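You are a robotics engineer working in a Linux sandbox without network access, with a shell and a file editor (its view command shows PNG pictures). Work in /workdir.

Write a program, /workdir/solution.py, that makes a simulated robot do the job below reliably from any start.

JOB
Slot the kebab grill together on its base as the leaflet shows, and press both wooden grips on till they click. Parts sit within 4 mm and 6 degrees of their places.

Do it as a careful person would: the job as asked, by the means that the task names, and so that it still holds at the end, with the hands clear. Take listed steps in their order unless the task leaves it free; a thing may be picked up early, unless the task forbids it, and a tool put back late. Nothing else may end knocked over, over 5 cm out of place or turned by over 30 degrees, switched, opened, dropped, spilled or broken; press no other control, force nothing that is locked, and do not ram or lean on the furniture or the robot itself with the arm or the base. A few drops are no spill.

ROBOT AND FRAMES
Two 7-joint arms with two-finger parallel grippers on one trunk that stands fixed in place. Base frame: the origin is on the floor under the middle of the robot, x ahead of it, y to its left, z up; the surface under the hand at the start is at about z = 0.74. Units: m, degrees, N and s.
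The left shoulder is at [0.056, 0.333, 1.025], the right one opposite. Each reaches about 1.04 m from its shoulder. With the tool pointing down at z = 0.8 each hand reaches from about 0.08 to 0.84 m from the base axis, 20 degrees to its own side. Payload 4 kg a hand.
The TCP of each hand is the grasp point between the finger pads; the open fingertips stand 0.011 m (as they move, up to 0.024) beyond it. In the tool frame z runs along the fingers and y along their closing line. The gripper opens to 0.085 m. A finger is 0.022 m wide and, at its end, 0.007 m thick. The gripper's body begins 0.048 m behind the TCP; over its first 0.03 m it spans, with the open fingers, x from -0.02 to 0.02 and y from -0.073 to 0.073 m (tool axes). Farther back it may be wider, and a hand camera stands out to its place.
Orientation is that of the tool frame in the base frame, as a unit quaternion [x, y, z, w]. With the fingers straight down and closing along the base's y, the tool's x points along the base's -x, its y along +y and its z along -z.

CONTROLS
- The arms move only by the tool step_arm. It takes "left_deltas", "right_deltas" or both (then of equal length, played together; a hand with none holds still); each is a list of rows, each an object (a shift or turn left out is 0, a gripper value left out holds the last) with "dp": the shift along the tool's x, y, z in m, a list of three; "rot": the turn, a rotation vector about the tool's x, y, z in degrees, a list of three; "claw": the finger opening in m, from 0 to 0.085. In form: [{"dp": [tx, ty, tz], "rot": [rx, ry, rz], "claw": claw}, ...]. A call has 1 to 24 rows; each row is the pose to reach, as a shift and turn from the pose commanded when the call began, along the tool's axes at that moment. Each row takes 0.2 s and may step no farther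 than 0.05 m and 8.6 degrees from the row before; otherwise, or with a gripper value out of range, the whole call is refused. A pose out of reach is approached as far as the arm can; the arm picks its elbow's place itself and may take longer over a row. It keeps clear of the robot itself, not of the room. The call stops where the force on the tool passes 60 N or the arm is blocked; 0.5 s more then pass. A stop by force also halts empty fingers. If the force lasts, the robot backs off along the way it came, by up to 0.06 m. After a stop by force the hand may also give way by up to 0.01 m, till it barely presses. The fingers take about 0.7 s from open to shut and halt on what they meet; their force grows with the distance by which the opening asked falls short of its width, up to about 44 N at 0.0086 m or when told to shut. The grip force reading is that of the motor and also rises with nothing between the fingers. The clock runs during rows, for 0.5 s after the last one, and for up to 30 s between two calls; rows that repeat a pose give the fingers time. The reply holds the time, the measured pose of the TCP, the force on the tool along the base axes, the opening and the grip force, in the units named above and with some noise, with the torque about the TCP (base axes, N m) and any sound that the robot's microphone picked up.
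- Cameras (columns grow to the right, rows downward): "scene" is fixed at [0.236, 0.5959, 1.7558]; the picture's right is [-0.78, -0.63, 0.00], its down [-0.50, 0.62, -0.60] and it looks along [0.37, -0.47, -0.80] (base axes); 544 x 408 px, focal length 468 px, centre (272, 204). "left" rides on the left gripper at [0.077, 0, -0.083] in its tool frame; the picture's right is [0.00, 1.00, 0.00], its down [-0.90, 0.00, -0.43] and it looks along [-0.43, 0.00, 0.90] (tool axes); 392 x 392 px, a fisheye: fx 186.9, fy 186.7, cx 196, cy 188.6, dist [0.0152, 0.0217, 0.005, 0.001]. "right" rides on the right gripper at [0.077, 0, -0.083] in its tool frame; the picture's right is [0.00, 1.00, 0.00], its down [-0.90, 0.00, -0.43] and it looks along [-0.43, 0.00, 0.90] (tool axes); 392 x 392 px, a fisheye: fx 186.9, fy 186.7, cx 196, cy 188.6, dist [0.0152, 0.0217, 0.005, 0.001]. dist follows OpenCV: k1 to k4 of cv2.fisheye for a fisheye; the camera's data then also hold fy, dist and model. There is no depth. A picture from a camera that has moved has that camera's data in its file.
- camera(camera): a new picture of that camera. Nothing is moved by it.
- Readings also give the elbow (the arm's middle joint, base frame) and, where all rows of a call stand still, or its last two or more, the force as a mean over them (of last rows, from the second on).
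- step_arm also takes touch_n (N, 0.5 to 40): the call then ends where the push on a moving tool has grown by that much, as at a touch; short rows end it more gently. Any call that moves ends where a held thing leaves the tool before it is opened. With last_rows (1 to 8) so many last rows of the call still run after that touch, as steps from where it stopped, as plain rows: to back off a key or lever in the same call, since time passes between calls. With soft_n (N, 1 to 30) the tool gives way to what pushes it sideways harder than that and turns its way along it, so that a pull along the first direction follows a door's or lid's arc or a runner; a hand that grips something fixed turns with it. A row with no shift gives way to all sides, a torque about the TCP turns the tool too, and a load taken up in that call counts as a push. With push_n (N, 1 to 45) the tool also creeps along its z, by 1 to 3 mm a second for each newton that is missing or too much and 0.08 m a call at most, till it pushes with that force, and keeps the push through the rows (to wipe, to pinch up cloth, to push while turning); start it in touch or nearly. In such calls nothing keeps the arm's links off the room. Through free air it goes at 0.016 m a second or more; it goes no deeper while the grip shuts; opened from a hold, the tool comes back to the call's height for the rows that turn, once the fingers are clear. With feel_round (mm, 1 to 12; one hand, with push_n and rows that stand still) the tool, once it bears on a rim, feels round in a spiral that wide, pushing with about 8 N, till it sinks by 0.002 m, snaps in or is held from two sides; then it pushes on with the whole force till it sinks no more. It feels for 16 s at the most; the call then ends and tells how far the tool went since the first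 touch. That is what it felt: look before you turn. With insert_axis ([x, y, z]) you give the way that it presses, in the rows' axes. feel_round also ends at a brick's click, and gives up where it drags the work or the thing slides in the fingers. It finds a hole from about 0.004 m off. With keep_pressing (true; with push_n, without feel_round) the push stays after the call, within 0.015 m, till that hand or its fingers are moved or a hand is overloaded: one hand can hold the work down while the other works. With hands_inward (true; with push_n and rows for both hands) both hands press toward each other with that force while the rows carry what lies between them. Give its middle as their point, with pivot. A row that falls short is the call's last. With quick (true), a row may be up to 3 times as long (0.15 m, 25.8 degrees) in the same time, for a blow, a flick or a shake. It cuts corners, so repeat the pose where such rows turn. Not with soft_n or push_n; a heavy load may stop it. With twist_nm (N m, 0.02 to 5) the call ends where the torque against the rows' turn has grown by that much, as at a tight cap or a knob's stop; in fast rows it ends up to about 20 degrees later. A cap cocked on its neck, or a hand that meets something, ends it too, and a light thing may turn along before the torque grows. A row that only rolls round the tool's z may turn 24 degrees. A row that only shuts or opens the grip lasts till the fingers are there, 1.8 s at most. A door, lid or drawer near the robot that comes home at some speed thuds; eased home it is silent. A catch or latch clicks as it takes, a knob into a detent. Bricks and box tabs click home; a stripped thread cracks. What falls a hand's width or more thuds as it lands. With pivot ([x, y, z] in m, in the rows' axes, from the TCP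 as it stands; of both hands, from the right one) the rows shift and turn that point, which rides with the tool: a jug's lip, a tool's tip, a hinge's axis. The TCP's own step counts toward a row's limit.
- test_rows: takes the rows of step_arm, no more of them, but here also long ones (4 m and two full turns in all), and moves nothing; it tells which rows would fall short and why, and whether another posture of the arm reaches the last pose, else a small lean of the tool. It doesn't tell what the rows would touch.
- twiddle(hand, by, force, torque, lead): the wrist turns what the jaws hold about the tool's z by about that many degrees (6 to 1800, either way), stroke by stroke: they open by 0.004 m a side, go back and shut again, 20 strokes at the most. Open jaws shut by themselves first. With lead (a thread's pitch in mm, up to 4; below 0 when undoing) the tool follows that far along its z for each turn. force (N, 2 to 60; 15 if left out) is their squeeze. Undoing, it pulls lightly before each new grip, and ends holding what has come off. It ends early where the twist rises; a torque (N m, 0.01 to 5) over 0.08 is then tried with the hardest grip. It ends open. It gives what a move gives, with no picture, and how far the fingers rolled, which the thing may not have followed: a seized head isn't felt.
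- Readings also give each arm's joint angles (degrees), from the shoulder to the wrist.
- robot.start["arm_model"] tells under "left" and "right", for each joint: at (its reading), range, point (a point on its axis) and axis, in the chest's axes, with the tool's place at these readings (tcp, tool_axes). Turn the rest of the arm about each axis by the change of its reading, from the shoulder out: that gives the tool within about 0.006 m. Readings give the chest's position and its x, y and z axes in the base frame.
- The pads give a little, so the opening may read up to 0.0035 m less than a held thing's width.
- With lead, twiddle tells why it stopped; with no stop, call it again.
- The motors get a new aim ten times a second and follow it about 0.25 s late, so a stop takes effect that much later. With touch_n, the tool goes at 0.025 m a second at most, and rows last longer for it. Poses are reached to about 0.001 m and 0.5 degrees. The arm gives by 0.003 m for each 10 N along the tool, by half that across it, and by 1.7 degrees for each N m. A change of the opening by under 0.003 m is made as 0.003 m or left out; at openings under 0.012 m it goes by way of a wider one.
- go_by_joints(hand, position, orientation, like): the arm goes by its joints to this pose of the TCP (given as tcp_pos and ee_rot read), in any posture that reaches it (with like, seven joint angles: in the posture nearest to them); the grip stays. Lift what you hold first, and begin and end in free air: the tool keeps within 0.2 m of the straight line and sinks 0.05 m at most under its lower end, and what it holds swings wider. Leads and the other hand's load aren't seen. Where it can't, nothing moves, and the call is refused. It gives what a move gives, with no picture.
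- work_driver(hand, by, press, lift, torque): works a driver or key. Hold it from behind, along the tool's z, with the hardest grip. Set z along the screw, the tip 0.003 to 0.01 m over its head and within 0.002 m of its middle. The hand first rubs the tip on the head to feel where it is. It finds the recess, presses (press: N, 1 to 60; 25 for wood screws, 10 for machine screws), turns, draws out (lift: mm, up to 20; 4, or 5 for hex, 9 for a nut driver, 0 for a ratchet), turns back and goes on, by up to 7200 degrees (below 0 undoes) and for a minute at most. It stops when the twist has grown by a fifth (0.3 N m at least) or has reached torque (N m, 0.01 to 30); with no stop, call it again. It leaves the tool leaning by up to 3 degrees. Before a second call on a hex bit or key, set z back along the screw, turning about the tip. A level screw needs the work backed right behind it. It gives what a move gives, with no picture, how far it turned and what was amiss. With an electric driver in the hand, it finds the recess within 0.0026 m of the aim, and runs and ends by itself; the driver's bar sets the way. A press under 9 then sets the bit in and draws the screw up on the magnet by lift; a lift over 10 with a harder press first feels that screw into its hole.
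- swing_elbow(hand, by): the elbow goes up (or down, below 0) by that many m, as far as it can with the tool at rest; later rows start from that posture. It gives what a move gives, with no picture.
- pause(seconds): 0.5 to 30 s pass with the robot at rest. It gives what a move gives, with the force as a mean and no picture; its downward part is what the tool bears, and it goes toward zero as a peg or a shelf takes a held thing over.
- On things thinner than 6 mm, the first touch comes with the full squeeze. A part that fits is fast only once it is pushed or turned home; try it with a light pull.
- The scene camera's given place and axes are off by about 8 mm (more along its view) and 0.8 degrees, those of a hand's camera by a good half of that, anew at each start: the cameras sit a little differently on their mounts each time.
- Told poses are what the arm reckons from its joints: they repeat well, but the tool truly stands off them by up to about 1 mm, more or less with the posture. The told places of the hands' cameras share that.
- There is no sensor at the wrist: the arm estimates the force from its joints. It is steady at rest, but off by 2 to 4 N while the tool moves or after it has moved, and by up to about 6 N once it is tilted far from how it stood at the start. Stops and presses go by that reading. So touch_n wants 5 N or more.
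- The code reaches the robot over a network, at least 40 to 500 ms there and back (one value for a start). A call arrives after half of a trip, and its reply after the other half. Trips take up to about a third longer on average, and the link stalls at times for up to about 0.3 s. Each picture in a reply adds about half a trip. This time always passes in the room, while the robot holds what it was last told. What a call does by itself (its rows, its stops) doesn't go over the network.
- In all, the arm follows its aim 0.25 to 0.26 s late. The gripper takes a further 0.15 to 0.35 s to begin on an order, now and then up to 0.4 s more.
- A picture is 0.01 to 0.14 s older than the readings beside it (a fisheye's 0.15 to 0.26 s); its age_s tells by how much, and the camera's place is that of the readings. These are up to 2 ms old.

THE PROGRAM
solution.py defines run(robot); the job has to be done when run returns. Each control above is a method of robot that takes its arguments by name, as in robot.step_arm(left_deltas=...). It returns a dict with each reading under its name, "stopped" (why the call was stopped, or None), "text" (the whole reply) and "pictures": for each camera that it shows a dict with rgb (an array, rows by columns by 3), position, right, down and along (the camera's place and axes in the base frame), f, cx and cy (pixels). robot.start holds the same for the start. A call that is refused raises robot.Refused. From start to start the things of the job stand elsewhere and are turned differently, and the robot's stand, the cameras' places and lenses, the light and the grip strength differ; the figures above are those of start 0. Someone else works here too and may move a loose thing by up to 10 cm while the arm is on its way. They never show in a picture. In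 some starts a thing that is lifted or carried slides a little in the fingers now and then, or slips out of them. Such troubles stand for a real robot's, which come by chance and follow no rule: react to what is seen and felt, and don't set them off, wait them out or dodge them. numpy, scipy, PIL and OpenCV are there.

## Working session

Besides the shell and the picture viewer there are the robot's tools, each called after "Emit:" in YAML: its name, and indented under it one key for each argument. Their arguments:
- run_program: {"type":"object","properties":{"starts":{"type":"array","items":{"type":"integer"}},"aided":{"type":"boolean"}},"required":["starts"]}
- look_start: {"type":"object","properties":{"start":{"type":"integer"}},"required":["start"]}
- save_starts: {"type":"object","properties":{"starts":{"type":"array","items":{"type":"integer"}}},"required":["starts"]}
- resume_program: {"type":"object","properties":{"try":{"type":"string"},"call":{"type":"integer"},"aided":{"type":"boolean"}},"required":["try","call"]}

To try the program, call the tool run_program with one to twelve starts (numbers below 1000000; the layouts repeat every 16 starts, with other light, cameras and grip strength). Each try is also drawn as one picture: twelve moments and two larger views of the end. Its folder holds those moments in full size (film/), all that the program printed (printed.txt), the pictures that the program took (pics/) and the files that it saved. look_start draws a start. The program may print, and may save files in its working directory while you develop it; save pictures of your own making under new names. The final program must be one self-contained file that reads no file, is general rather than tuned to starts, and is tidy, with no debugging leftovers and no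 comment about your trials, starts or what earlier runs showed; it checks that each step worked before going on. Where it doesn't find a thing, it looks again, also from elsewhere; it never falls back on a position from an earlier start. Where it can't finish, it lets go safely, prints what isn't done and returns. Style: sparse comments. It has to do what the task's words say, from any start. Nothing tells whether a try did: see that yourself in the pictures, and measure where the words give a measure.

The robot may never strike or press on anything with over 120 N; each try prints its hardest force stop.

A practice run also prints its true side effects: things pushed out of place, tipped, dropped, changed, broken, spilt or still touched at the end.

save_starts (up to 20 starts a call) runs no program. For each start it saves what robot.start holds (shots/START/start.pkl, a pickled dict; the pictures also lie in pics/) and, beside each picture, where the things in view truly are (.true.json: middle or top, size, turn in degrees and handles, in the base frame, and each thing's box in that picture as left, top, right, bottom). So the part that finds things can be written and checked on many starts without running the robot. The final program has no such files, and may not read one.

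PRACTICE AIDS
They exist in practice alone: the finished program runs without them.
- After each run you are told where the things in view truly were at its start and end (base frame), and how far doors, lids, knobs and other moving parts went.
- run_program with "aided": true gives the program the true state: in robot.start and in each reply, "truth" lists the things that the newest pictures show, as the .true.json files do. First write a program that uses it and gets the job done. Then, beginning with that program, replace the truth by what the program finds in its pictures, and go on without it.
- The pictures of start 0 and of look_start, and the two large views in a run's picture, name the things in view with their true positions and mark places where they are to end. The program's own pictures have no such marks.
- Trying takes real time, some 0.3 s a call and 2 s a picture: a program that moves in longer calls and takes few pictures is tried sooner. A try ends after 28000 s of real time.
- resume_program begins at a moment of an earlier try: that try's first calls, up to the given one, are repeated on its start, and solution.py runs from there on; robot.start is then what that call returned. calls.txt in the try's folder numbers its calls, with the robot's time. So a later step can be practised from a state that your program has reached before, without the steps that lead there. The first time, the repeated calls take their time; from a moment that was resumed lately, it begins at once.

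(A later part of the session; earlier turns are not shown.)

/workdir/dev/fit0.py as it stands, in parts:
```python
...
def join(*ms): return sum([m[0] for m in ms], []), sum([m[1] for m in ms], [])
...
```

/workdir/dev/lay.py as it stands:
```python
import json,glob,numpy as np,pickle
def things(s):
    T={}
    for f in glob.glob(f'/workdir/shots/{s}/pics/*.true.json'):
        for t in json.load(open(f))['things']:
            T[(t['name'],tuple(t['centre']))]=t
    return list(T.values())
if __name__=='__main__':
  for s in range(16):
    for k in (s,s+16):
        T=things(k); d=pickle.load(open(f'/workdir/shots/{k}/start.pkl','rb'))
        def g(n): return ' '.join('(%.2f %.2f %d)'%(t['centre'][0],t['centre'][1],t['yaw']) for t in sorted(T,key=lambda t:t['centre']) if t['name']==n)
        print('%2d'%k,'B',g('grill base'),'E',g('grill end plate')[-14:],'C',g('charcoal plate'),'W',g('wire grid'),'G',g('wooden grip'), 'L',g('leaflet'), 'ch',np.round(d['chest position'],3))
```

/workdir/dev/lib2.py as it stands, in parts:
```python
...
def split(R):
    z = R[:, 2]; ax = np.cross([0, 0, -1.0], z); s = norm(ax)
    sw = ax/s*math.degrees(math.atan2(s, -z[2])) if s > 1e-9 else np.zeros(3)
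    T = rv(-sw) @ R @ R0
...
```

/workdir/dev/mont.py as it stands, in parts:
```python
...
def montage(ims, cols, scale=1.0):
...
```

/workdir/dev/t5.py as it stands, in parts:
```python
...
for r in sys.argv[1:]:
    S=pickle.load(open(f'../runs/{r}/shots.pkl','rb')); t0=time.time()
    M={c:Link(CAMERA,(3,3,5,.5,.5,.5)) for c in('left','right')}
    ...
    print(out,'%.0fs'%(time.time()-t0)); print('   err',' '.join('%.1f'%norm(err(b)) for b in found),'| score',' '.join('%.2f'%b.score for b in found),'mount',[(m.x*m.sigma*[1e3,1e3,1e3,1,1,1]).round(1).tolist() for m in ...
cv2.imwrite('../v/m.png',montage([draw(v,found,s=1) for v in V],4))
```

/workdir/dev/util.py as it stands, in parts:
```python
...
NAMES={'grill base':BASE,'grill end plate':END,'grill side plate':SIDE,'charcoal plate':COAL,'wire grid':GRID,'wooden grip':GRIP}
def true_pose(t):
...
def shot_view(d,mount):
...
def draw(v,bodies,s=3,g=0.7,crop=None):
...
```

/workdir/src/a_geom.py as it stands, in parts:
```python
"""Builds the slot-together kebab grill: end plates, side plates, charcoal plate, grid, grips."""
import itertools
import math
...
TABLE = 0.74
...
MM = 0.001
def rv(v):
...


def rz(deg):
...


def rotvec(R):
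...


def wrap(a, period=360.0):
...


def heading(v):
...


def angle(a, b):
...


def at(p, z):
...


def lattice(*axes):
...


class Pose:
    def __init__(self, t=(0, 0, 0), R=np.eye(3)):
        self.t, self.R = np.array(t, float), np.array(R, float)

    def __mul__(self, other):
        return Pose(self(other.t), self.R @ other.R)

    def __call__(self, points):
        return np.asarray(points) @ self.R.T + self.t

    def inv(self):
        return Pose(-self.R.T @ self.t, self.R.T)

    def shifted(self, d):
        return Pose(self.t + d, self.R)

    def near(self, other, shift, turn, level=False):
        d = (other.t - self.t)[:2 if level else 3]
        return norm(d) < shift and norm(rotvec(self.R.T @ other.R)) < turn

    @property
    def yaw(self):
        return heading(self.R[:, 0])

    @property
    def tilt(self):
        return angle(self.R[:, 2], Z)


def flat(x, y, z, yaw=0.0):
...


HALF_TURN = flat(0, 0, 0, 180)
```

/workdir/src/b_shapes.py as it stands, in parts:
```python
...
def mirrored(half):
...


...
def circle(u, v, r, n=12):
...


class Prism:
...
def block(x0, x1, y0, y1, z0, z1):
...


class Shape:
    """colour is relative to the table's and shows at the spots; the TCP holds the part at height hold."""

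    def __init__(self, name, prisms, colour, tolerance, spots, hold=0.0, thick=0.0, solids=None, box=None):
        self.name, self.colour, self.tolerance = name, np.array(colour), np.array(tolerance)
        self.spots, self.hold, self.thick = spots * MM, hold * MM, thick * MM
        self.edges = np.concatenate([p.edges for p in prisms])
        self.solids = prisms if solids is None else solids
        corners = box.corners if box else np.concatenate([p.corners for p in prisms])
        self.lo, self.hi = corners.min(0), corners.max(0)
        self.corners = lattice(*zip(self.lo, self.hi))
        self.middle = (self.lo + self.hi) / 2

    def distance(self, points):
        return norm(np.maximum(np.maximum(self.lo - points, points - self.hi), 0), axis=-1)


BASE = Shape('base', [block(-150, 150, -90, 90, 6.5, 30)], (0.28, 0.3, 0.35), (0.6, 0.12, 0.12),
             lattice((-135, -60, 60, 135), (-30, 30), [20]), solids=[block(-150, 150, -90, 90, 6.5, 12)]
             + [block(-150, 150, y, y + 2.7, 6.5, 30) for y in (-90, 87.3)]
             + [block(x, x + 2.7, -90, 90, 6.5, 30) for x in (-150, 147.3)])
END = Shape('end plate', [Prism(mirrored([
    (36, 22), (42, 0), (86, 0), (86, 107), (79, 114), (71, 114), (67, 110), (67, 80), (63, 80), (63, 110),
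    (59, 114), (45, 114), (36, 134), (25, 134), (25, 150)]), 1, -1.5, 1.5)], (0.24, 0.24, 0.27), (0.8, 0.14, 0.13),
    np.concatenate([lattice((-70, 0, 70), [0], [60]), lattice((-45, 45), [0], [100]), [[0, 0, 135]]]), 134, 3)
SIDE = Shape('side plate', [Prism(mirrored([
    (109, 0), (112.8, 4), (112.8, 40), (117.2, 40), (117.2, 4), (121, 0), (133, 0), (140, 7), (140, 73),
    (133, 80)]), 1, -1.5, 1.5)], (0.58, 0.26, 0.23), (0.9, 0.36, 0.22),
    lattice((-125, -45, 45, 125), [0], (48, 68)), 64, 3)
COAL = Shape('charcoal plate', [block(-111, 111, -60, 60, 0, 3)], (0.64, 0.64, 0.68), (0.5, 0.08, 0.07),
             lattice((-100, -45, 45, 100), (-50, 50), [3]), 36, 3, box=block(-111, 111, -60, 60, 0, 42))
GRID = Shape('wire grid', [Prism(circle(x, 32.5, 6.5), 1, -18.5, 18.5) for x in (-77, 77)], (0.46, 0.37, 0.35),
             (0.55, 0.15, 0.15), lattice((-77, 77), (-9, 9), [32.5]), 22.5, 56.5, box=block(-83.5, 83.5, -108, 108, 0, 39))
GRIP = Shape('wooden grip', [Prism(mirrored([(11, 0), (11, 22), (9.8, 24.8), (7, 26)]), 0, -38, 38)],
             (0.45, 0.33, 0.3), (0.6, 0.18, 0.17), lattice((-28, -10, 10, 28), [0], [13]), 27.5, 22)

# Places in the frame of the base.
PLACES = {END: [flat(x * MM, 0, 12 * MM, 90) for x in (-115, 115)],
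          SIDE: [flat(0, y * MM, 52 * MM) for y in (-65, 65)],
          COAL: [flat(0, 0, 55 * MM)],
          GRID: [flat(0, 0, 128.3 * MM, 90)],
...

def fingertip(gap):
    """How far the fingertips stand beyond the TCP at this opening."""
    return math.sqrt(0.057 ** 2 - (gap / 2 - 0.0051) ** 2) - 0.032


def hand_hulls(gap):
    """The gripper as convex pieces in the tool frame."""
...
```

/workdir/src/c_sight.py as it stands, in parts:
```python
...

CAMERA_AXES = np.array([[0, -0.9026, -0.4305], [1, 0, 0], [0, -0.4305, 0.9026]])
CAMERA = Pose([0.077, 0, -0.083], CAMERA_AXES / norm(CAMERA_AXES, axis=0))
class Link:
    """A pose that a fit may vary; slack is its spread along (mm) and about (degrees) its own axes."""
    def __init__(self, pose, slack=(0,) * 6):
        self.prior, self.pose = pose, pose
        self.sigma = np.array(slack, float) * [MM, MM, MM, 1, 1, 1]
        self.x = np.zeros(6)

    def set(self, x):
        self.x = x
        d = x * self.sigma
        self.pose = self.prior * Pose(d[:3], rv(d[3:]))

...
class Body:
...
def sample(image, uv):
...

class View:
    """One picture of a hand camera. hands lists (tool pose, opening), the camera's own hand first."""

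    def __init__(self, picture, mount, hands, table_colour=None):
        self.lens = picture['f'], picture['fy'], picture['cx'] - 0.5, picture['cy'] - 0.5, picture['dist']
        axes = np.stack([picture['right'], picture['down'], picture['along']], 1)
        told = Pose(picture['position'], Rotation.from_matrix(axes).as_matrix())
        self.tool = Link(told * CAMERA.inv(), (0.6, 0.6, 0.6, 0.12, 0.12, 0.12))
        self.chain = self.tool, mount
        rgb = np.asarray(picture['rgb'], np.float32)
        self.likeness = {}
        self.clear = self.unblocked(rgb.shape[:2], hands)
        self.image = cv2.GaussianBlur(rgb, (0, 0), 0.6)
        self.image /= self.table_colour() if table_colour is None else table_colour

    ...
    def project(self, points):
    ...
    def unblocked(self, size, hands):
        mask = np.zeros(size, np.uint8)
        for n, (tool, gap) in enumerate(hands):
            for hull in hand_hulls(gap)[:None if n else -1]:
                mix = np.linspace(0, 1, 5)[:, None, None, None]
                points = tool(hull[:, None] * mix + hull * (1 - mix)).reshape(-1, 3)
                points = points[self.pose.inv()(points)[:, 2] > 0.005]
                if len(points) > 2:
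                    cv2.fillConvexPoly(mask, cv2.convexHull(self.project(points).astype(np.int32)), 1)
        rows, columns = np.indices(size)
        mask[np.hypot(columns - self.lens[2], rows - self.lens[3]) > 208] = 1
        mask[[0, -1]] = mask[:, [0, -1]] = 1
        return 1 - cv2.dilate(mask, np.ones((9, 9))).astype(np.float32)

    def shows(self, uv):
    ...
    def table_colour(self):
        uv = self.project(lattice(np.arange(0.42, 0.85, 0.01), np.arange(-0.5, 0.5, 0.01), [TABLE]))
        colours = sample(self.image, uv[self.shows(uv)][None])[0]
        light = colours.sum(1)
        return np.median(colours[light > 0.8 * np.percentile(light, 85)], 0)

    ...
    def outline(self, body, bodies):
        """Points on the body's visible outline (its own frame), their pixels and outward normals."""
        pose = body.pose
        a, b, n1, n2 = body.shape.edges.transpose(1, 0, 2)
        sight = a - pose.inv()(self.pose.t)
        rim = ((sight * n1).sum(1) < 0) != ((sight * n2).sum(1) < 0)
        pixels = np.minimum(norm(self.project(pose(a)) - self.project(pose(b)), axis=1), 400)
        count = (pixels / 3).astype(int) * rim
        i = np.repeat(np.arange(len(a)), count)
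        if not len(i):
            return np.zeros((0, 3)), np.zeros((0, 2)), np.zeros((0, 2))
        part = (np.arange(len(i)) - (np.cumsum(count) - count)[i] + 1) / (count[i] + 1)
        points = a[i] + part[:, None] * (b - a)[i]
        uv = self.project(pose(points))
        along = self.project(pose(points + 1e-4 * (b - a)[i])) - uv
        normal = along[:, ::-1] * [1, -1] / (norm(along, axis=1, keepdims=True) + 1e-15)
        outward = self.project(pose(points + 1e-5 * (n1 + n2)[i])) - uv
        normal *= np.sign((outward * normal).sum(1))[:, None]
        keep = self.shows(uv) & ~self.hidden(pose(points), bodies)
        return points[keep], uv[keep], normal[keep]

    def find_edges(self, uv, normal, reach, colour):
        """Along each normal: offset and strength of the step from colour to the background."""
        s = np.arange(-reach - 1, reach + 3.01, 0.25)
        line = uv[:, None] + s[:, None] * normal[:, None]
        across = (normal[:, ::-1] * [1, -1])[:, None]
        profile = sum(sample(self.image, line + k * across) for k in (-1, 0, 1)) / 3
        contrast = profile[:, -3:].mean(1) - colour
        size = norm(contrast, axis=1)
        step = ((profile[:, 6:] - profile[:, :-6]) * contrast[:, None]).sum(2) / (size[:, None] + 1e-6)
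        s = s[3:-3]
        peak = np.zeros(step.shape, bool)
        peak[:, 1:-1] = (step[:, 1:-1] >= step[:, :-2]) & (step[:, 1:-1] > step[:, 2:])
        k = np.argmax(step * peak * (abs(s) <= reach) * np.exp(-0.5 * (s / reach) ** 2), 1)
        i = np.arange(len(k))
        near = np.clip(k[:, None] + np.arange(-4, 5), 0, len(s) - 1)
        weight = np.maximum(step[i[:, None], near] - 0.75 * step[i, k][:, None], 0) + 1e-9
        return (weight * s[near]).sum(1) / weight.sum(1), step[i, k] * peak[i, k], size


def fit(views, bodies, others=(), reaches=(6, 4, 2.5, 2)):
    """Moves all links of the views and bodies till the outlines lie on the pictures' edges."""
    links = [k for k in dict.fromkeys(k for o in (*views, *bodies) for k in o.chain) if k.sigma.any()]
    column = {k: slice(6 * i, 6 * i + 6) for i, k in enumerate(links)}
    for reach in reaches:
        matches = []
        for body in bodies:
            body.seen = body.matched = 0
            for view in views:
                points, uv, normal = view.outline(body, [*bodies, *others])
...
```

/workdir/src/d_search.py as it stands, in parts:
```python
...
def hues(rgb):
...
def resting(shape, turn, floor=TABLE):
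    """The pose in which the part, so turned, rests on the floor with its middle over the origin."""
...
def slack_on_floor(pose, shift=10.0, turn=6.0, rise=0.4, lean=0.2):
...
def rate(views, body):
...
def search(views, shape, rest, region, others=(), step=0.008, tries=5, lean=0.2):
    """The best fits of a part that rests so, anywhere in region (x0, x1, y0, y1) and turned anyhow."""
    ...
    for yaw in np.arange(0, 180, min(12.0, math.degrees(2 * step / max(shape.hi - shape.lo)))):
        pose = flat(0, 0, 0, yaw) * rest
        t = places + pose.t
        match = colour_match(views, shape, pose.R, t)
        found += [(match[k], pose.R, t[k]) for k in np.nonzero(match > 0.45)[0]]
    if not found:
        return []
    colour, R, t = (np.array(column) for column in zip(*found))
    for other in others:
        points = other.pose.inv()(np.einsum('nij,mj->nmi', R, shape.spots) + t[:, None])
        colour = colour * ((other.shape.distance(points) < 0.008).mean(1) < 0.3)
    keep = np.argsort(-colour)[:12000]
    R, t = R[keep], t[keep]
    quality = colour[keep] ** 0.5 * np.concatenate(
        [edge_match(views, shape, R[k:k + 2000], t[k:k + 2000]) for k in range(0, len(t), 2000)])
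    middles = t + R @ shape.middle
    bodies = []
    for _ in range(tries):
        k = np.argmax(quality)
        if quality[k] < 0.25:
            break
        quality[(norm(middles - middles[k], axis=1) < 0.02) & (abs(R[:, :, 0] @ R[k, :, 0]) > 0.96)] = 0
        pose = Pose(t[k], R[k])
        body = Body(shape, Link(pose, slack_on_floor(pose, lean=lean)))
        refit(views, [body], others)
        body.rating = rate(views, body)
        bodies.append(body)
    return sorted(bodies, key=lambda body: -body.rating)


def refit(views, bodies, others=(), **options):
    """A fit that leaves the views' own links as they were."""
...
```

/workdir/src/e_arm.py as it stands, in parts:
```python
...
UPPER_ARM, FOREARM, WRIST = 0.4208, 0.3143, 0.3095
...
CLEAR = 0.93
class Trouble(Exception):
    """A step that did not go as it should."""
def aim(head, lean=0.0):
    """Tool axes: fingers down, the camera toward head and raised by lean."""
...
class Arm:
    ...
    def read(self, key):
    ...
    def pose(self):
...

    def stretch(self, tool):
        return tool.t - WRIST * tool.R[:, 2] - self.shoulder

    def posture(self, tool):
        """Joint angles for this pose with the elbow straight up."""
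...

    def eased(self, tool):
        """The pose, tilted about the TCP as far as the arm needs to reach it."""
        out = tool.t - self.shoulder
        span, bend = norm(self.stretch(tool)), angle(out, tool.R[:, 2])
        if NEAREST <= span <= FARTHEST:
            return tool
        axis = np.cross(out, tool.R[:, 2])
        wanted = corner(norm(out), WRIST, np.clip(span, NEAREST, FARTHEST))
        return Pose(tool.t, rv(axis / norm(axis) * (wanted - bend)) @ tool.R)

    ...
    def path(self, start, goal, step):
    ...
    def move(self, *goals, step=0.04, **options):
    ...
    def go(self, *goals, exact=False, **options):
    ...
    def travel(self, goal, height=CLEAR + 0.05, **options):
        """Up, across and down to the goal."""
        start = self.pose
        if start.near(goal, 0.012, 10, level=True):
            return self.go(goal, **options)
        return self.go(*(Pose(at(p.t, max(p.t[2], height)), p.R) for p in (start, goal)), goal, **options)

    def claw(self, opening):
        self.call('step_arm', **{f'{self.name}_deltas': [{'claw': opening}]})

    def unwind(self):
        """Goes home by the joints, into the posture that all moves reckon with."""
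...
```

View /workdir/v/m.png

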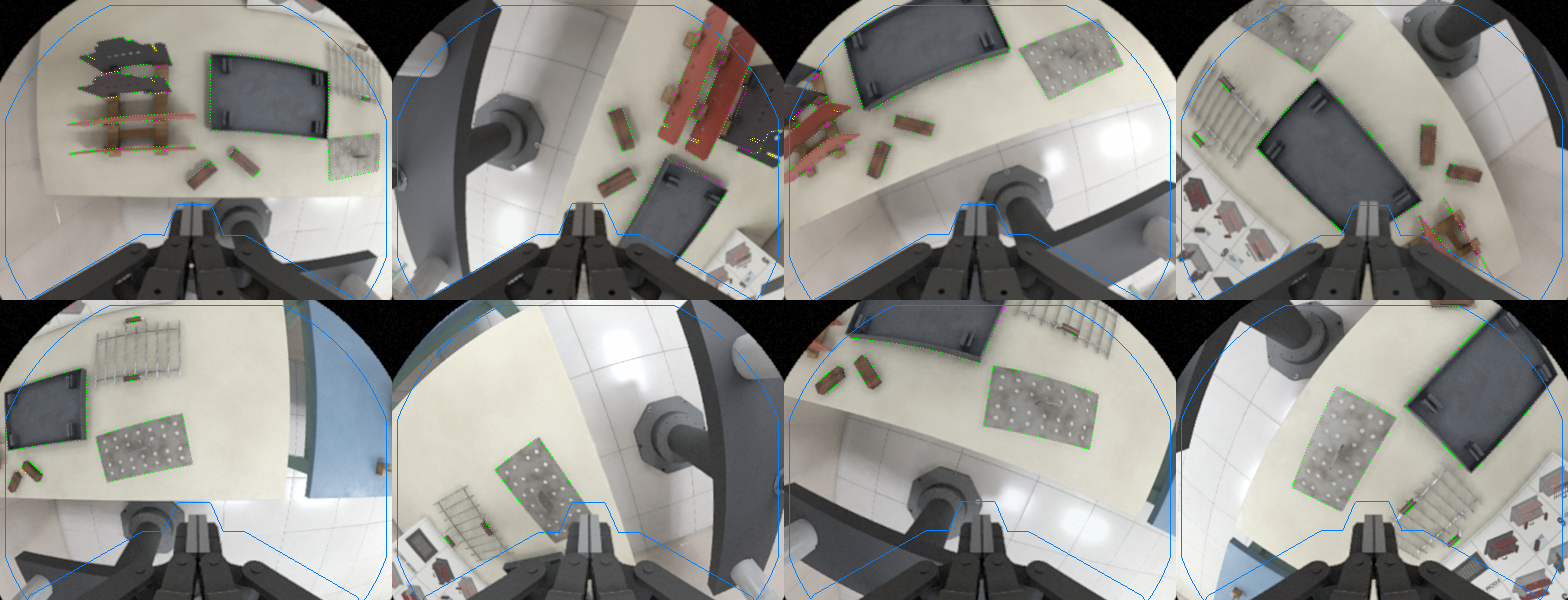

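```bash
cd /workdir/dev; cat > t6.py <<'E'
from util import *
for r in sys.argv[1:]:
    S=pickle.load(open(f'../runs/{r}/shots.pkl','rb'))
    M={c:Link(CAMERA,(3,3,5,.5,.5,.5)) for c in('left','right')}
    V=[shot_view(d,M[d['cam']]) for d in S]
    truth=sorted({(t['name'],tuple(t['centre'])):t for v in V for t in v.truth}.values(),key=lambda t:t['name'])
    B=[]
    for t in truth:
        p=true_pose(t); sh=NAMES[t['name']]; b=Body(sh,Link(p,slack_on_floor(p,lean=2 if sh in(END,SIDE) else .2))); b.true=p; B.append(b)
    fit(V,B,reaches=(10,7,5,3,2,2))
    print(r,' '.join('%s%s'%(b.shape.name[:4],((b.pose(b.shape.middle)-b.true(b.shape.middle))*1000).round(1).tolist()) for b in B).replace(', ',' '))
    print('     tools',np.round([norm((v.tool.x*v.tool.sigma)[:3])*1000 for v in V],1),'lean',[round(b.pose.tilt,1) for b in B if b.shape in(END,SIDE)], 'spread',M['left'].spread*[1e3,1e3,1e3,1,1,1])
g=[b for b in B if b.shape is GRID][0]
ims=[]
for v in V[4:]:
    u,w=np.round(v.project(g.pose(GRID.middle))).astype(int)
    im=draw(v,B,s=4,crop=(0,392,0,392)); ims.append(cv2.getRectSubPix(im,(480,480),(u*4.,w*4.)))
cv2.imwrite('../v/m.png',montage(ims,4,.8))
E
python3 t6.py 013_start1 014_start{7,10,13,14,6,3}
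```

```text
013_start1 char[0.4 -0.1 0.3] base[2.0 0.6 -1.2] end [0.6 2.6 0.3] end [1.2 3.1 0.2] side[-0.9 4.1 -0.3] side[0.2 2.3 0.2] wire[1.7 -0.2 -0.0] wood[0.9 -0.3 0.4] wood[0.2 -0.2 0.0]
     tools [1.3 1.5 0.6 1.  1.2 1.  0.4 0.8] lean [0.2, 0.0, 0.9, 0.4] spread [0.4385 0.4814 0.4359 0.0814 0.075  0.0963]
014_start7 char[-1.3 -0.9 0.3] base[1.3 -0.1 -1.2] end [0.5 3.0 0.2] end [1.1 3.2 0.2] side[-0.6 3.0 -0.3] side[0.2 2.9 0.3] wire[0.8 -2.8 0.0] wood[-0.2 1.1 0.1] wood[-0.9 -0.3 0.3]
     tools [1.6 1.6 0.6 1.2 1.8 1.5 0.2 1.5] lean [0.2, 0.2, 0.7, 0.5] spread [0.433  0.4905 0.4503 0.0873 0.0757 0.0964]
014_start10 char[-1.1 0.5 0.3] base[0.7 0.6 -1.0] end [0.9 2.6 0.2] end [1.3 2.5 0.5] side[0.1 2.9 0.1] side[0.4 2.2 0.3] wire[-0.3 -0.0 -0.0] wood[-0.8 0.8 -0.1] wood[1.5 0.5 -0.3]
     tools [1.2 1.2 0.8 0.7 1.1 1.1 0.3 0.9] lean [0.2, 0.2, 0.4, 0.4] spread [0.452  0.4863 0.4463 0.0848 0.0791 0.0956]
014_start13 char[0.1 -1.2 0.1] base[1.4 0.2 -0.8] end [0.2 2.8 0.1] end [1.0 2.5 0.2] side[-0.6 2.0 0.4] side[0.3 2.7 -0.0] wire[1.1 0.3 -0.0] wood[-0.8 1.3 -0.0] wood[0.5 -0.5 0.1]
     tools [1.1 0.9 0.4 0.8 0.8 0.7 0.4 0.7] lean [0.2, 0.3, 0.4, 0.1] spread [0.4788 0.484  0.4709 0.0835 0.0818 0.0956]
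014_start14 char[0.3 -1.8 0.4] base[0.5 -1.1 -1.0] end [-1.5 1.2 0.2] end [-1.1 1.5 0.1] side[-2.3 0.3 -0.2] side[-2.1 0.2 0.4] wire[1.5 -0.1 0.0] wood[-0.1 -1.5 0.2] wood[-0.6 -1.2 -0.1]
     tools [1.3 0.7 0.9 0.7 1.  0.8 0.5 0.8] lean [0.3, 0.2, 0.5, 0.1] spread [0.4539 0.4825 0.457  0.0834 0.078  0.0956]
014_start6 char[0.5 -0.4 0.6] base[2.3 0.8 -1.0] end [1.0 3.5 0.0] end [1.7 3.6 0.0] side[-0.4 1.6 0.3] side[0.8 2.5 0.1] wire[3.3 0.1 0.0] wood[-0.3 1.5 -0.2] wood[-0.5 0.8 0.0]
     tools [1.2 0.6 0.7 0.8 0.6 0.4 0.5 0.7] lean [0.2, 0.2, 0.3, 0.6] spread [0.5103 0.526  0.5035 0.0881 0.0822 0.098 ]
014_start3 char[0.4 -1.1 0.0] base[1.6 0.2 -0.4] end [0.4 2.3 0.1] end [1.2 2.3 0.2] side[-0.3 1.9 0.1] side[0.4 2.2 -0.2] wire[0.4 0.2 0.0] wood[-0.4 1.4 -0.0] wood[0.4 -0.2 0.2]
     tools [1.  0.4 0.7 0.3 0.6 0.6 0.2 0.3] lean [0.5, 0.4, 0.5, 0.2] spread [0.464  0.5103 0.4707 0.0877 0.0785 0.0948]
```

View /workdir/v/m.png

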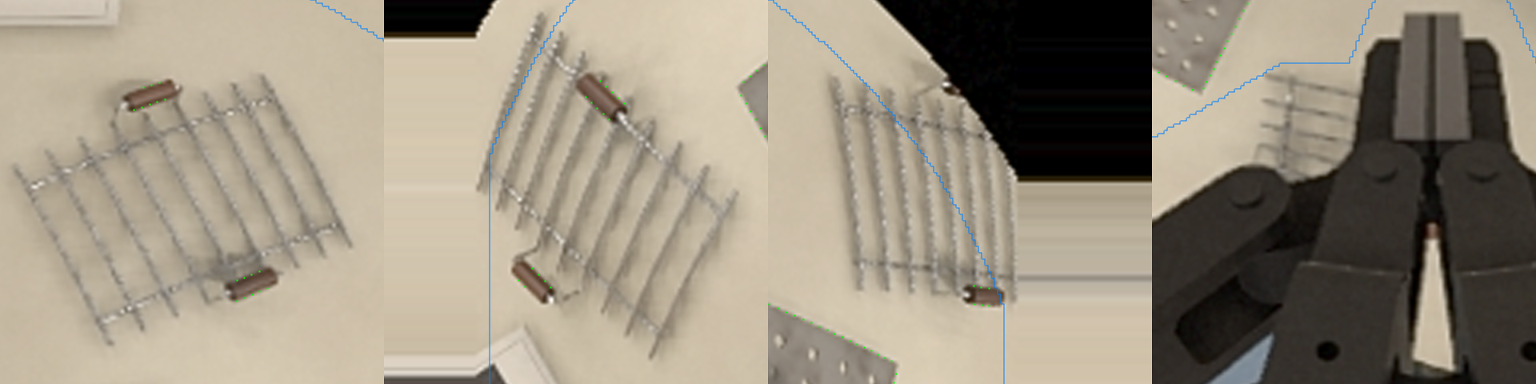

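```bash
cd /workdir; python3 - <<'E'
p='/workdir/src/c_sight.py'; s=open(p).read()
s=s.replace("count = (pixels / 3).astype(int) * rim","count = np.diff(np.floor(np.cumsum(pixels * rim / 3)), prepend=0).astype(int)")
s=s.replace("""        return (weight * s[near]).sum(1) / weight.sum(1), step[i, k] * peak[i, k], size""","""        bleed = BLEED * (contrast.mean(1) / (profile[:, -3:].mean(1) + colour).mean(1))
        return (weight * s[near]).sum(1) / weight.sum(1) + bleed, step[i, k] * peak[i, k], size""")
s=s.replace("CAMERA_AXES = np","BLEED = 0.0\nCAMERA_AXES = np",1)
open(p,'w').write(s)
E
cd dev; cat > t7.py <<'E'
from util import *
G=fit.__globals__
for bl in eval(sys.argv[1]):
  G['BLEED']=bl; E=[]; T=[]; Rs={}
  for r in ['013_start1']+['014_start%d'%k for k in (0,2,3,4,5,6,7,10,13,14)]:
    S=pickle.load(open(f'../runs/{r}/shots.pkl','rb'))
    M={c:Link(CAMERA,(3,3,5,.5,.5,.5)) for c in('left','right')}
    V=[shot_view(d,M[d['cam']]) for d in S]
    truth=sorted({(t['name'],tuple(t['centre'])):t for v in V for t in v.truth}.values(),key=lambda t:(t['name'],t['centre']))
    B=[]
    for t in truth:
        p=true_pose(t); sh=NAMES[t['name']]; b=Body(sh,Link(p,slack_on_floor(p,lean=2 if sh in(END,SIDE) else .2))); b.true=p; B.append(b)
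    fit(V,B,reaches=(10,6,3,2))
    E.append([(b.pose(b.shape.middle)-b.true(b.shape.middle))*1000 for b in B]); T.append([norm((v.tool.x*v.tool.sigma)[:3])*1000 for v in V])
    for b in B:
        o=[]
        for v in V:
            P,uv,n=v.outline(b,B)
            if len(P):
                off,st,co=v.find_edges(uv,n,2,b.shape.colour); o+=list(off[(st>.1)&(co>.15)&(abs(off)<1)])
        Rs.setdefault(b.shape.name[:4],[]).append(np.mean(o))
  E=np.array(E); print('bleed',bl,'tools %.2f'%np.mean(T),' '.join('%s %.2f±%.2f'%(k,np.mean(v),np.std(v)) for k,v in Rs.items()))
  print('  mean',E.mean(0).round(1).tolist()); print('  std',E.std(0)[:,:2].round(1).tolist(),flush=True)
E
export OMP_NUM_THREADS=1; (python3 t7.py "[0,0.3]" > /tmp/a.txt 2>&1 &) ; python3 t7.py "[0.6,0.9]"; sleep 3; cat /tmp/a.txt
```

```text
bleed 0.6 tools 0.62 char 0.09±0.04 base -0.08±0.02 end  0.05±0.04 side 0.05±0.04 wire 0.18±0.04 wood 0.14±0.05
  mean [[-0.3, 0.3, 0.2], [0.8, 0.1, -0.9], [0.0, 1.1, 0.1], [0.3, 1.1, 0.2], [-0.4, 0.9, 0.1], [0.1, 1.0, 0.1], [0.0, -0.6, -0.0], [-0.2, 0.5, 0.0], [0.1, -0.2, 0.1]]
  std [[0.6, 0.7], [0.6, 0.6], [0.8, 0.7], [0.8, 0.6], [0.8, 1.0], [0.9, 0.8], [1.1, 0.5], [0.7, 0.9], [0.7, 0.5]]
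bleed 0.9 tools 0.53 char 0.10±0.04 base -0.07±0.02 end  0.08±0.05 side 0.07±0.05 wire 0.21±0.05 wood 0.22±0.05
  mean [[-0.3, 0.9, 0.1], [0.6, 0.0, -0.9], [-0.2, 0.5, 0.1], [-0.2, 0.4, 0.2], [-0.4, 0.3, 0.1], [-0.0, 0.4, 0.1], [-0.5, -0.1, 0.0], [-0.1, 0.3, 0.0], [0.0, -0.1, 0.1]]
  std [[0.7, 0.8], [0.6, 0.6], [0.8, 0.8], [0.8, 0.7], [0.8, 1.0], [0.8, 0.8], [1.1, 0.5], [0.8, 0.9], [0.6, 0.6]]
bleed 0 tools 0.92 char 0.07±0.03 base -0.11±0.03 end  0.00±0.02 side 0.01±0.03 wire 0.07±0.06 wood -0.04±0.04
  mean [[-0.2, -0.8, 0.3], [1.3, 0.3, -1.0], [0.6, 2.6, 0.2], [1.2, 2.6, 0.2], [-0.4, 2.3, 0.1], [0.3, 2.3, 0.2], [1.0, -1.7, -0.0], [-0.5, 0.9, -0.0], [0.3, -0.3, 0.1]]
  std [[0.6, 0.6], [0.6, 0.6], [0.9, 0.7], [0.9, 0.6], [0.9, 1.0], [1.0, 0.8], [1.2, 0.8], [0.7, 1.0], [1.0, 0.6]]
bleed 0.3 tools 0.76 char 0.08±0.03 base -0.10±0.02 end  0.02±0.02 side 0.03±0.03 wire 0.13±0.05 wood 0.04±0.04
  mean [[-0.2, -0.2, 0.2], [1.1, 0.2, -1.0], [0.3, 1.9, 0.2], [0.7, 1.9, 0.2], [-0.4, 1.6, 0.1], [0.2, 1.6, 0.2], [0.6, -1.1, -0.0], [-0.4, 0.7, -0.0], [0.2, -0.2, 0.1]]
  std [[0.6, 0.6], [0.6, 0.6], [0.9, 0.7], [0.9, 0.6], [0.8, 1.0], [0.9, 0.8], [1.1, 0.6], [0.6, 0.9], [0.8, 0.5]]
```

```bash
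cd /workdir/dev; cat > t8.py <<'E'
from util import *
rows={}
for r in ['013_start1']+['014_start%d'%k for k in (0,2,3,4,5,6,7,10,13,14)]:
    S=pickle.load(open(f'../runs/{r}/shots.pkl','rb'))
    M={c:Link(CAMERA,(3,3,5,.5,.5,.5)) for c in('left','right')}
    V=[shot_view(d,M[d['cam']]) for d in S]
    truth=sorted({(t['name'],tuple(t['centre'])):t for v in V for t in v.truth}.values(),key=lambda t:(t['name'],t['centre']))
    B=[]
    for t in truth:
        p=true_pose(t); sh=NAMES[t['name']]; B.append(Body(sh,Link(p,slack_on_floor(p,.15,.3,.03,lean=.5 if sh in(END,SIDE) else .03))))
    fit(V,B,reaches=(10,6,3,2))
    for b in B:
        sh=b.shape
        for v in V:
            P,uv,n=v.outline(b,B)
            if not len(P): continue
            off,st,co=v.find_edges(uv,n,2,sh.colour); ok=(st>.1)&(co>.15)&(abs(off)<1.2)
            lo,hi=sh.edges[:,0].min(0),sh.edges[:,0].max(0); cols=[]
            for ax,m in [(0,np.sign(P[:,0])*(abs(P[:,0])>hi[0]-1e-5)),(1,np.sign(P[:,1])*(abs(P[:,1])>hi[1]-1e-5)),(2,1.*(P[:,2]>hi[2]-1e-5)),(2,1.*(P[:,2]<lo[2]+1e-5))]:
                cols.append(((v.project(b.pose(P+m[:,None]*np.eye(3)[ax]*MM))-uv)*n).sum(1))
            rows.setdefault(sh.name,[]).append(np.c_[np.stack(cols,1),np.ones(len(P)),off][ok])
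for k,v in rows.items():
    A=np.concatenate(v)
    x=np.linalg.lstsq(A[:,:5],A[:,5],rcond=None)[0]; y=np.linalg.lstsq(A[:,:4],A[:,5],rcond=None)[0]
    print(k,len(A),'hx hy top bottom px',x.round(2),'| without px',y.round(2),'rms %.2f -> %.2f'%(A[:,5].std(),(A[:,5]-A[:,:5]@x).std()))
E
python3 t8.py; python3 - <<'E'
import sys; sys.path.insert(0,'/workdir/dev')
from lay import things
for t in things(0): print(t['name'],t.get('size'))
E
```

```text
charcoal plate 5086 hx hy top bottom px [-0.17 -0.15  0.38 -0.07  0.05] | without px [-0.08 -0.05  0.46 -0.15] rms 0.16 -> 0.15
base 8775 hx hy top bottom px [ 0.58  0.23  1.22 -1.16 -0.64] | without px [-0.48 -0.85  0.41 -0.03] rms 0.28 -> 0.25
end plate 3352 hx hy top bottom px [-0.53 -0.16 -0.55  1.65  0.08] | without px [-0.44 -0.02 -0.54  1.54] rms 0.37 -> 0.35
side plate 6975 hx hy top bottom px [-0.32  0.27 -0.1   0.8  -0.11] | without px [-0.45  0.06 -0.12  0.92] rms 0.37 -> 0.36
wire grid 936 hx hy top bottom px [-0.88 -1.26  0.    0.    0.22] | without px [-0.42 -0.75  0.    0.  ] rms 0.50 -> 0.44
wooden grip 3649 hx hy top bottom px [-0.85  0.14  0.08 -0.01  0.03] | without px [-0.79  0.18  0.14 -0.07] rms 0.38 -> 0.34
grill base [0.3, 0.18, 0.036]
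grill end plate [0.022, 0.172, 0.15]
grill end plate [0.022, 0.172, 0.15]
grill side plate [0.28, 0.003, 0.08]
grill side plate [0.28, 0.003, 0.08]
charcoal plate [0.222, 0.12, 0.042]
wire grid [0.216, 0.166, 0.039]
wooden grip [0.022, 0.076, 0.026]
wooden grip [0.022, 0.076, 0.026]
```

```bash
cd /workdir; python3 - <<'E'
import re
p='/workdir/src/c_sight.py'; s=open(p).read()
s=s.replace("BLEED = 0.0\n","")
s=s.replace("bleed = BLEED * (contrast.mean(1) / (profile[:, -3:].mean(1) + colour).mean(1))","bleed = 0.25 * contrast.mean(1) / (contrast + 2 * colour).mean(1)  # light spreads into the dark side")
s=s.replace('''        self.x = np.zeros(6)

''','''        self.x = np.zeros(6)

    def renew(self, pose, slack=(0,) * 6):
        self.__init__(pose, slack)

''')
s=s.replace("def __init__(self, picture, mount, hands, table_colour=None):","def __init__(self, picture, mount, hands):")
s=s.replace("self.image /= self.table_colour() if table_colour is None else table_colour","self.image /= self.table_colour()")
s=s.replace('''        colours = sample(self.image, uv[self.shows(uv)][None])[0]
''','''        colours = sample(self.image, uv[None])[0][self.shows(uv)]
        if len(colours) < 50:
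            colours = self.image[self.clear > 0]
''')
s=s.replace("uv = self.project(lattice(np.arange(0.42, 0.85, 0.01)","uv = self.project(lattice(np.arange(0.42, 0.85, 0.01)")
open(p,'w').write(s)

p='/workdir/src/b_shapes.py'; s=open(p).read()
a=s.index('class Shape:'); b=s.index('def fingertip')
s=s[:a]+'''class Shape:
    """colour is relative to the table's and shows at the spots; tolerance is its spread in log hues."""

    def __init__(self, name, prisms, colour=(), tolerance=(), spots=(), solids=None, box=None):
        self.name, self.colour, self.tolerance = name, np.array(colour), np.array(tolerance)
        self.spots = np.array(spots) * MM
        self.edges = np.concatenate([p.edges for p in prisms])
        self.solids = prisms if solids is None else solids
        corners = box.corners if box else np.concatenate([p.corners for p in prisms])
        self.lo, self.hi = corners.min(0), corners.max(0)
        self.corners = lattice(*zip(self.lo, self.hi))
        self.middle = (self.lo + self.hi) / 2
        self.footprint = lattice(*(np.linspace(a, b, int((b - a) / 0.02) + 2) for a, b in zip(self.lo, self.hi)))

    def distance(self, points):
        return norm(np.maximum(np.maximum(self.lo - points, points - self.hi), 0), axis=-1)


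BASE = Shape('base', [block(-149.7, 149.7, -89.4, 89.4, 6.5, 30)], (0.28, 0.3, 0.35), (0.6, 0.12, 0.12),
             lattice((-135, -60, 60, 135), (-30, 30), [20]), solids=[block(-149, 149, -89, 89, 6.5, 12)]
             + [block(-149.7, 149.7, y, y + 2.1, 6.5, 30) for y in (-89.4, 87.3)]
             + [block(x, x + 2.4, -89.4, 89.4, 6.5, 30) for x in (-149.7, 147.3)])
END = Shape('end plate', [Prism(mirrored([
    (36, 22), (42, 0), (86, 0), (86, 107), (79, 114), (71, 114), (67, 110), (67, 80), (63, 80), (63, 110),
    (59, 114), (45, 114), (36, 134), (25, 134), (25, 150)]), 1, -1.5, 1.5)], (0.24, 0.24, 0.27), (0.8, 0.14, 0.13),
    [*lattice((-70, 0, 70), [0], [60]), *lattice((-45, 45), [0], [100]), (0, 0, 135)])
SIDE = Shape('side plate', [Prism(mirrored([
    (109, 0), (112.8, 4), (112.8, 40), (117.2, 40), (117.2, 4), (121, 0), (133, 0), (140, 7), (140, 73),
    (133, 80)]), 1, -1.5, 1.5)], (0.58, 0.26, 0.23), (0.9, 0.36, 0.22), lattice((-125, -45, 45, 125), [0], (48, 68)))
COAL = Shape('charcoal plate', [block(-111, 111, -60, 60, 0, 3)], (0.64, 0.64, 0.68), (0.5, 0.08, 0.07),
             lattice((-100, -45, 45, 100), (-50, 50), [3]), box=block(-111, 111, -60, 60, 0, 42))
GRID = Shape('wire grid', [Prism(circle(x, 32.5, 6.5), 1, -18, 18) for x in (-76.6, 76.6)], (0.46, 0.37, 0.35),
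             (0.55, 0.15, 0.15), lattice((-77, 77), (-9, 9), [32.5]), box=block(-83, 83, -108, 108, 0, 39))
GRIP = Shape('wooden grip', [Prism(mirrored([(11, 0), (11, 22), (9.8, 24.8), (7, 26)]), 0, -37.5, 37.5)],
             (0.45, 0.33, 0.3), (0.6, 0.18, 0.17), lattice((-28, -10, 10, 28), [0], [13]))
RACK = Shape('rack', [block(-58, 58, -112, 112, 0, 40)])

# Places in the frame of the base, in the leaflet's order.
PLACES = {END: [flat(x * MM, 0, 12 * MM, 90) for x in (-115, 115)],
          SIDE: [flat(0, y * MM, 52 * MM) for y in (-65, 65)],
          COAL: [flat(0, 0, 55 * MM)],
          GRID: [flat(0, 0, 128.3 * MM, 90)],
          GRIP: [flat(x * MM, 0, 147 * MM, 90) for x in (-115, 115)]}


'''+s[b:]
s=s.rstrip()+'''


@functools.lru_cache(None)
def hand_points(gap):
    mix = np.linspace(0, 1, 7)[:, None, None, None]
    return [np.unique((p[:, None] * mix + p * (1 - mix)).reshape(-1, 3).round(4), axis=0) for p in hand_hulls(gap)]


'''
open(p,'w').write(s)

p='/workdir/src/c_sight.py'; s=open(p).read()
s=s.replace('''            for hull in hand_hulls(gap)[:None if n else -1]:
                mix = np.linspace(0, 1, 5)[:, None, None, None]
                points = tool(hull[:, None] * mix + hull * (1 - mix)).reshape(-1, 3)
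''','''            for hull in hand_points(round(gap, 3))[:None if n else -1]:
                points = tool(hull)
''')
open(p,'w').write(s)
p='/workdir/src/a_geom.py'; s=open(p).read()
s=s.replace("import itertools","import functools\nimport itertools")
open(p,'w').write(s)
p='/workdir/src/d_search.py'; s=open(p).read()
s=s.replace("axis=1) < 0.02) &","axis=1) < 0.012) &").replace("tries=5","tries=6")
s=s.replace('''    for other in others:
        points''','''    for other in (other for other in others if other.shape is not RACK):
        points''')
open(p,'w').write(s)
E
cat > src/f_bench.py <<'E'
# What is where

AREA = 0.26, 0.92, -0.6, 0.6
STATIONS = (0.56, 0.27, 1.08, 0, 20), (0.5, 0.22, 1.0, 100, 5), (0.45, 0.06, 1.0, 10, 25), (0.62, 0.18, 1.0, -130, 0)
RESTS = {BASE: [resting(BASE, 0 * X, TABLE + 0.0065)], COAL: [resting(COAL, 0 * X)],
         SIDE: [resting(SIDE, 0 * X, TABLE + 0.012)], END: [resting(END, 0 * X, TABLE + 0.012)],
         GRIP: [resting(GRIP, 90 * X)], GRID: [resting(GRID, 0 * X)]}
# How far a fitted part can be off its place: mm along and degrees about its own axes.
PLAY = {END: (0.8, 0.4, 0.2, 1.5, 0.1, 0.2), SIDE: (1.5, 0.8, 0.3, 0.7, 0.15, 0.3), COAL: (1.5, 2, 0.4, 0.5, 0.5, 1),
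        GRID: (3, 3, 0.5, 0.5, 0.5, 1.5), GRIP: (1, 2, 1, 2, 1, 0.5)}


def fixed(shape, pose):
    return Body(shape, Link(pose))


def centre(body):
    return body.pose(body.shape.middle)


def room(points, bodies):
    return min([body.shape.distance(body.pose.inv()(points)).min() for body in bodies] + [1.0])


def hand_room(tool, gap, bodies):
    return room(tool(np.concatenate(hand_points(gap))), bodies)


def darkness(views, pose, line, across):
    """How much darker than its flanks a line on a grip is, as summed over the views that face it."""
    total = 0.0
    for view in views:
        sight = pose.inv()(view.pose.t) - line.mean(0)
        facing = np.cross(X, across) @ sight / norm(sight)
        uv = view.project(pose(line + np.array([-2.6, 0, 2.6])[:, None, None] * MM * across))
        if facing > 0.3 and view.shows(uv).all():
            a, middle, b = np.median(np.log(sample(view.image, uv).sum(2) + 0.05), 1)
            total += (min(a, b) - middle) * min(1, 0.15 * facing / norm(sight))
    return total


def rolled_right(views, grip, others):
    """Of the four ways a grip can rest on a long face, the one that shows its seam and slot where they are."""
    x = np.arange(-22, 23, 4) * MM
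    lines = [(lattice(x, [0.011], [0.0145]), -Z), (lattice(x, [-0.011], [0.0145]), Z), (lattice(x, [0], [0]), -Y)]
    bodies = []
    for roll in (0, 90, 180, 270):
        pose = flat(*centre(grip)[:2], 0, grip.pose.yaw) * resting(GRIP, roll * X)
        body = Body(GRIP, Link(pose, slack_on_floor(pose, 3, 2)))
        refit(views, [body], others)
        body.rating = body.score + sum(darkness(views, body.pose, *line) for line in lines)
        bodies.append(body)
    return max(bodies, key=lambda body: body.rating)


class Bench:
    """The two arms and what their cameras know of the table."""

    def __init__(self, robot):
        readings = dict(robot.start)
        self.robot = robot
        self.arms = [Arm(robot, readings, name) for name in ('left', 'right')]
        self.base, self.fitted, self.loose, self.furniture, self.ground = None, {}, [], [], None

    def other(self, arm):
        return self.arms[arm is self.arms[0]]

    @property
    def grill(self):
        return [self.base, *self.fitted.values()]

    def besides(self, *bodies):
        return [body for body in (*self.grill, *self.loose, *self.furniture) if body and body not in bodies]

    def look(self, arm):
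        picture = self.robot.camera(camera=arm.name)['pictures'][arm.name]
        return View(picture, arm.mount, [(a.pose, a.gap) for a in (arm, self.other(arm))])

    def tour(self):
        views = []
        for arm in self.arms:
            self.other(arm).travel(self.other(arm).home)
            for x, y, z, head, lean in STATIONS:
                arm.travel(Pose([x, y * arm.side, z], aim(head * arm.side, lean)), claw=0.0, exact=True)
                views.append(self.look(arm))
        arm.travel(arm.home)
        return views

    def find(self, shape, views, others, area=AREA):
        step = {BASE: 0.012, GRID: 0.006, GRIP: 0.006}.get(shape, 0.008)
        found = [body for rest in RESTS[shape]
                 for body in search(views, shape, rest, area, others, step, lean=2 if shape in (END, SIDE) else 0.2)]
        return max((body for body in found if body.rating > 0.6), key=lambda body: body.rating, default=None)

    def survey(self):
        """Looks over the table, finds the base and all loose parts, and corrects the cameras' mounts."""
        views = self.tour()
        if self.base:
            self.locate(self.base, views)
        else:
            self.base = self.find(BASE, views, [])
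            if not self.base:
                raise Trouble('the base is not to be seen')
            fit(views, [self.base], reaches=(10, 7, 5, 3, 2))
        self.loose = []
        for shape in list(RESTS)[1:]:
            for _ in self.vacant(shape):
                part = self.find(shape, views, self.besides())
                self.loose += [part] if part else []
        if self.ground is None:
            if len(self.loose) < 8:
                raise Trouble('not all parts are to be seen')
            fit(views, self.besides())
            for arm in self.arms:
                arm.mount.renew(arm.mount.pose)
            plates = [body for body in self.loose if body.shape in (END, SIDE)]
            middle = np.mean([centre(body) for body in plates], 0)
            self.furniture = [fixed(RACK, flat(*middle[:2], TABLE, plates[0].pose.yaw))]
            corners = np.concatenate([body.pose(body.shape.corners) for body in self.besides()])
            self.ground = cv2.convexHull(corners[:, :2].astype(np.float32))

    def vacant(self, shape):
        return [place for place in PLACES[shape] if place not in self.fitted]

    def track(self, part, views, **options):
        """Refits a part near its known pose and tells how well it matches there."""
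        lean = 2 if part.shape in (END, SIDE) else 0.2
        part.chain[0].renew(part.pose, slack_on_floor(part.pose, 4, 2, lean=lean))
        bodies = self.grill if part is self.base else [part]
        refit(views, bodies, self.besides(*bodies), **options)
        return part.score

    def locate(self, part, views):
        """Corrects a part's pose; if it has been moved, finds it round about."""
        self.track(part, views)
        rating = rate(views, part)
        if rating < 0.9:
            x, y, _ = centre(part)
            others = self.besides(*self.grill) if part is self.base else self.besides(part)
            found = self.find(part.shape, views, others, (x - 0.15, x + 0.15, y - 0.15, y + 0.15))
            if found and found.rating > rating + 0.05:
                turned = found.pose * HALF_TURN if part is self.base and found.pose.R[:, 0] @ part.pose.R[:, 0] < 0 else found.pose
                part.chain[0].renew(turned)
                self.track(part, views)
            elif rating < 0.55:
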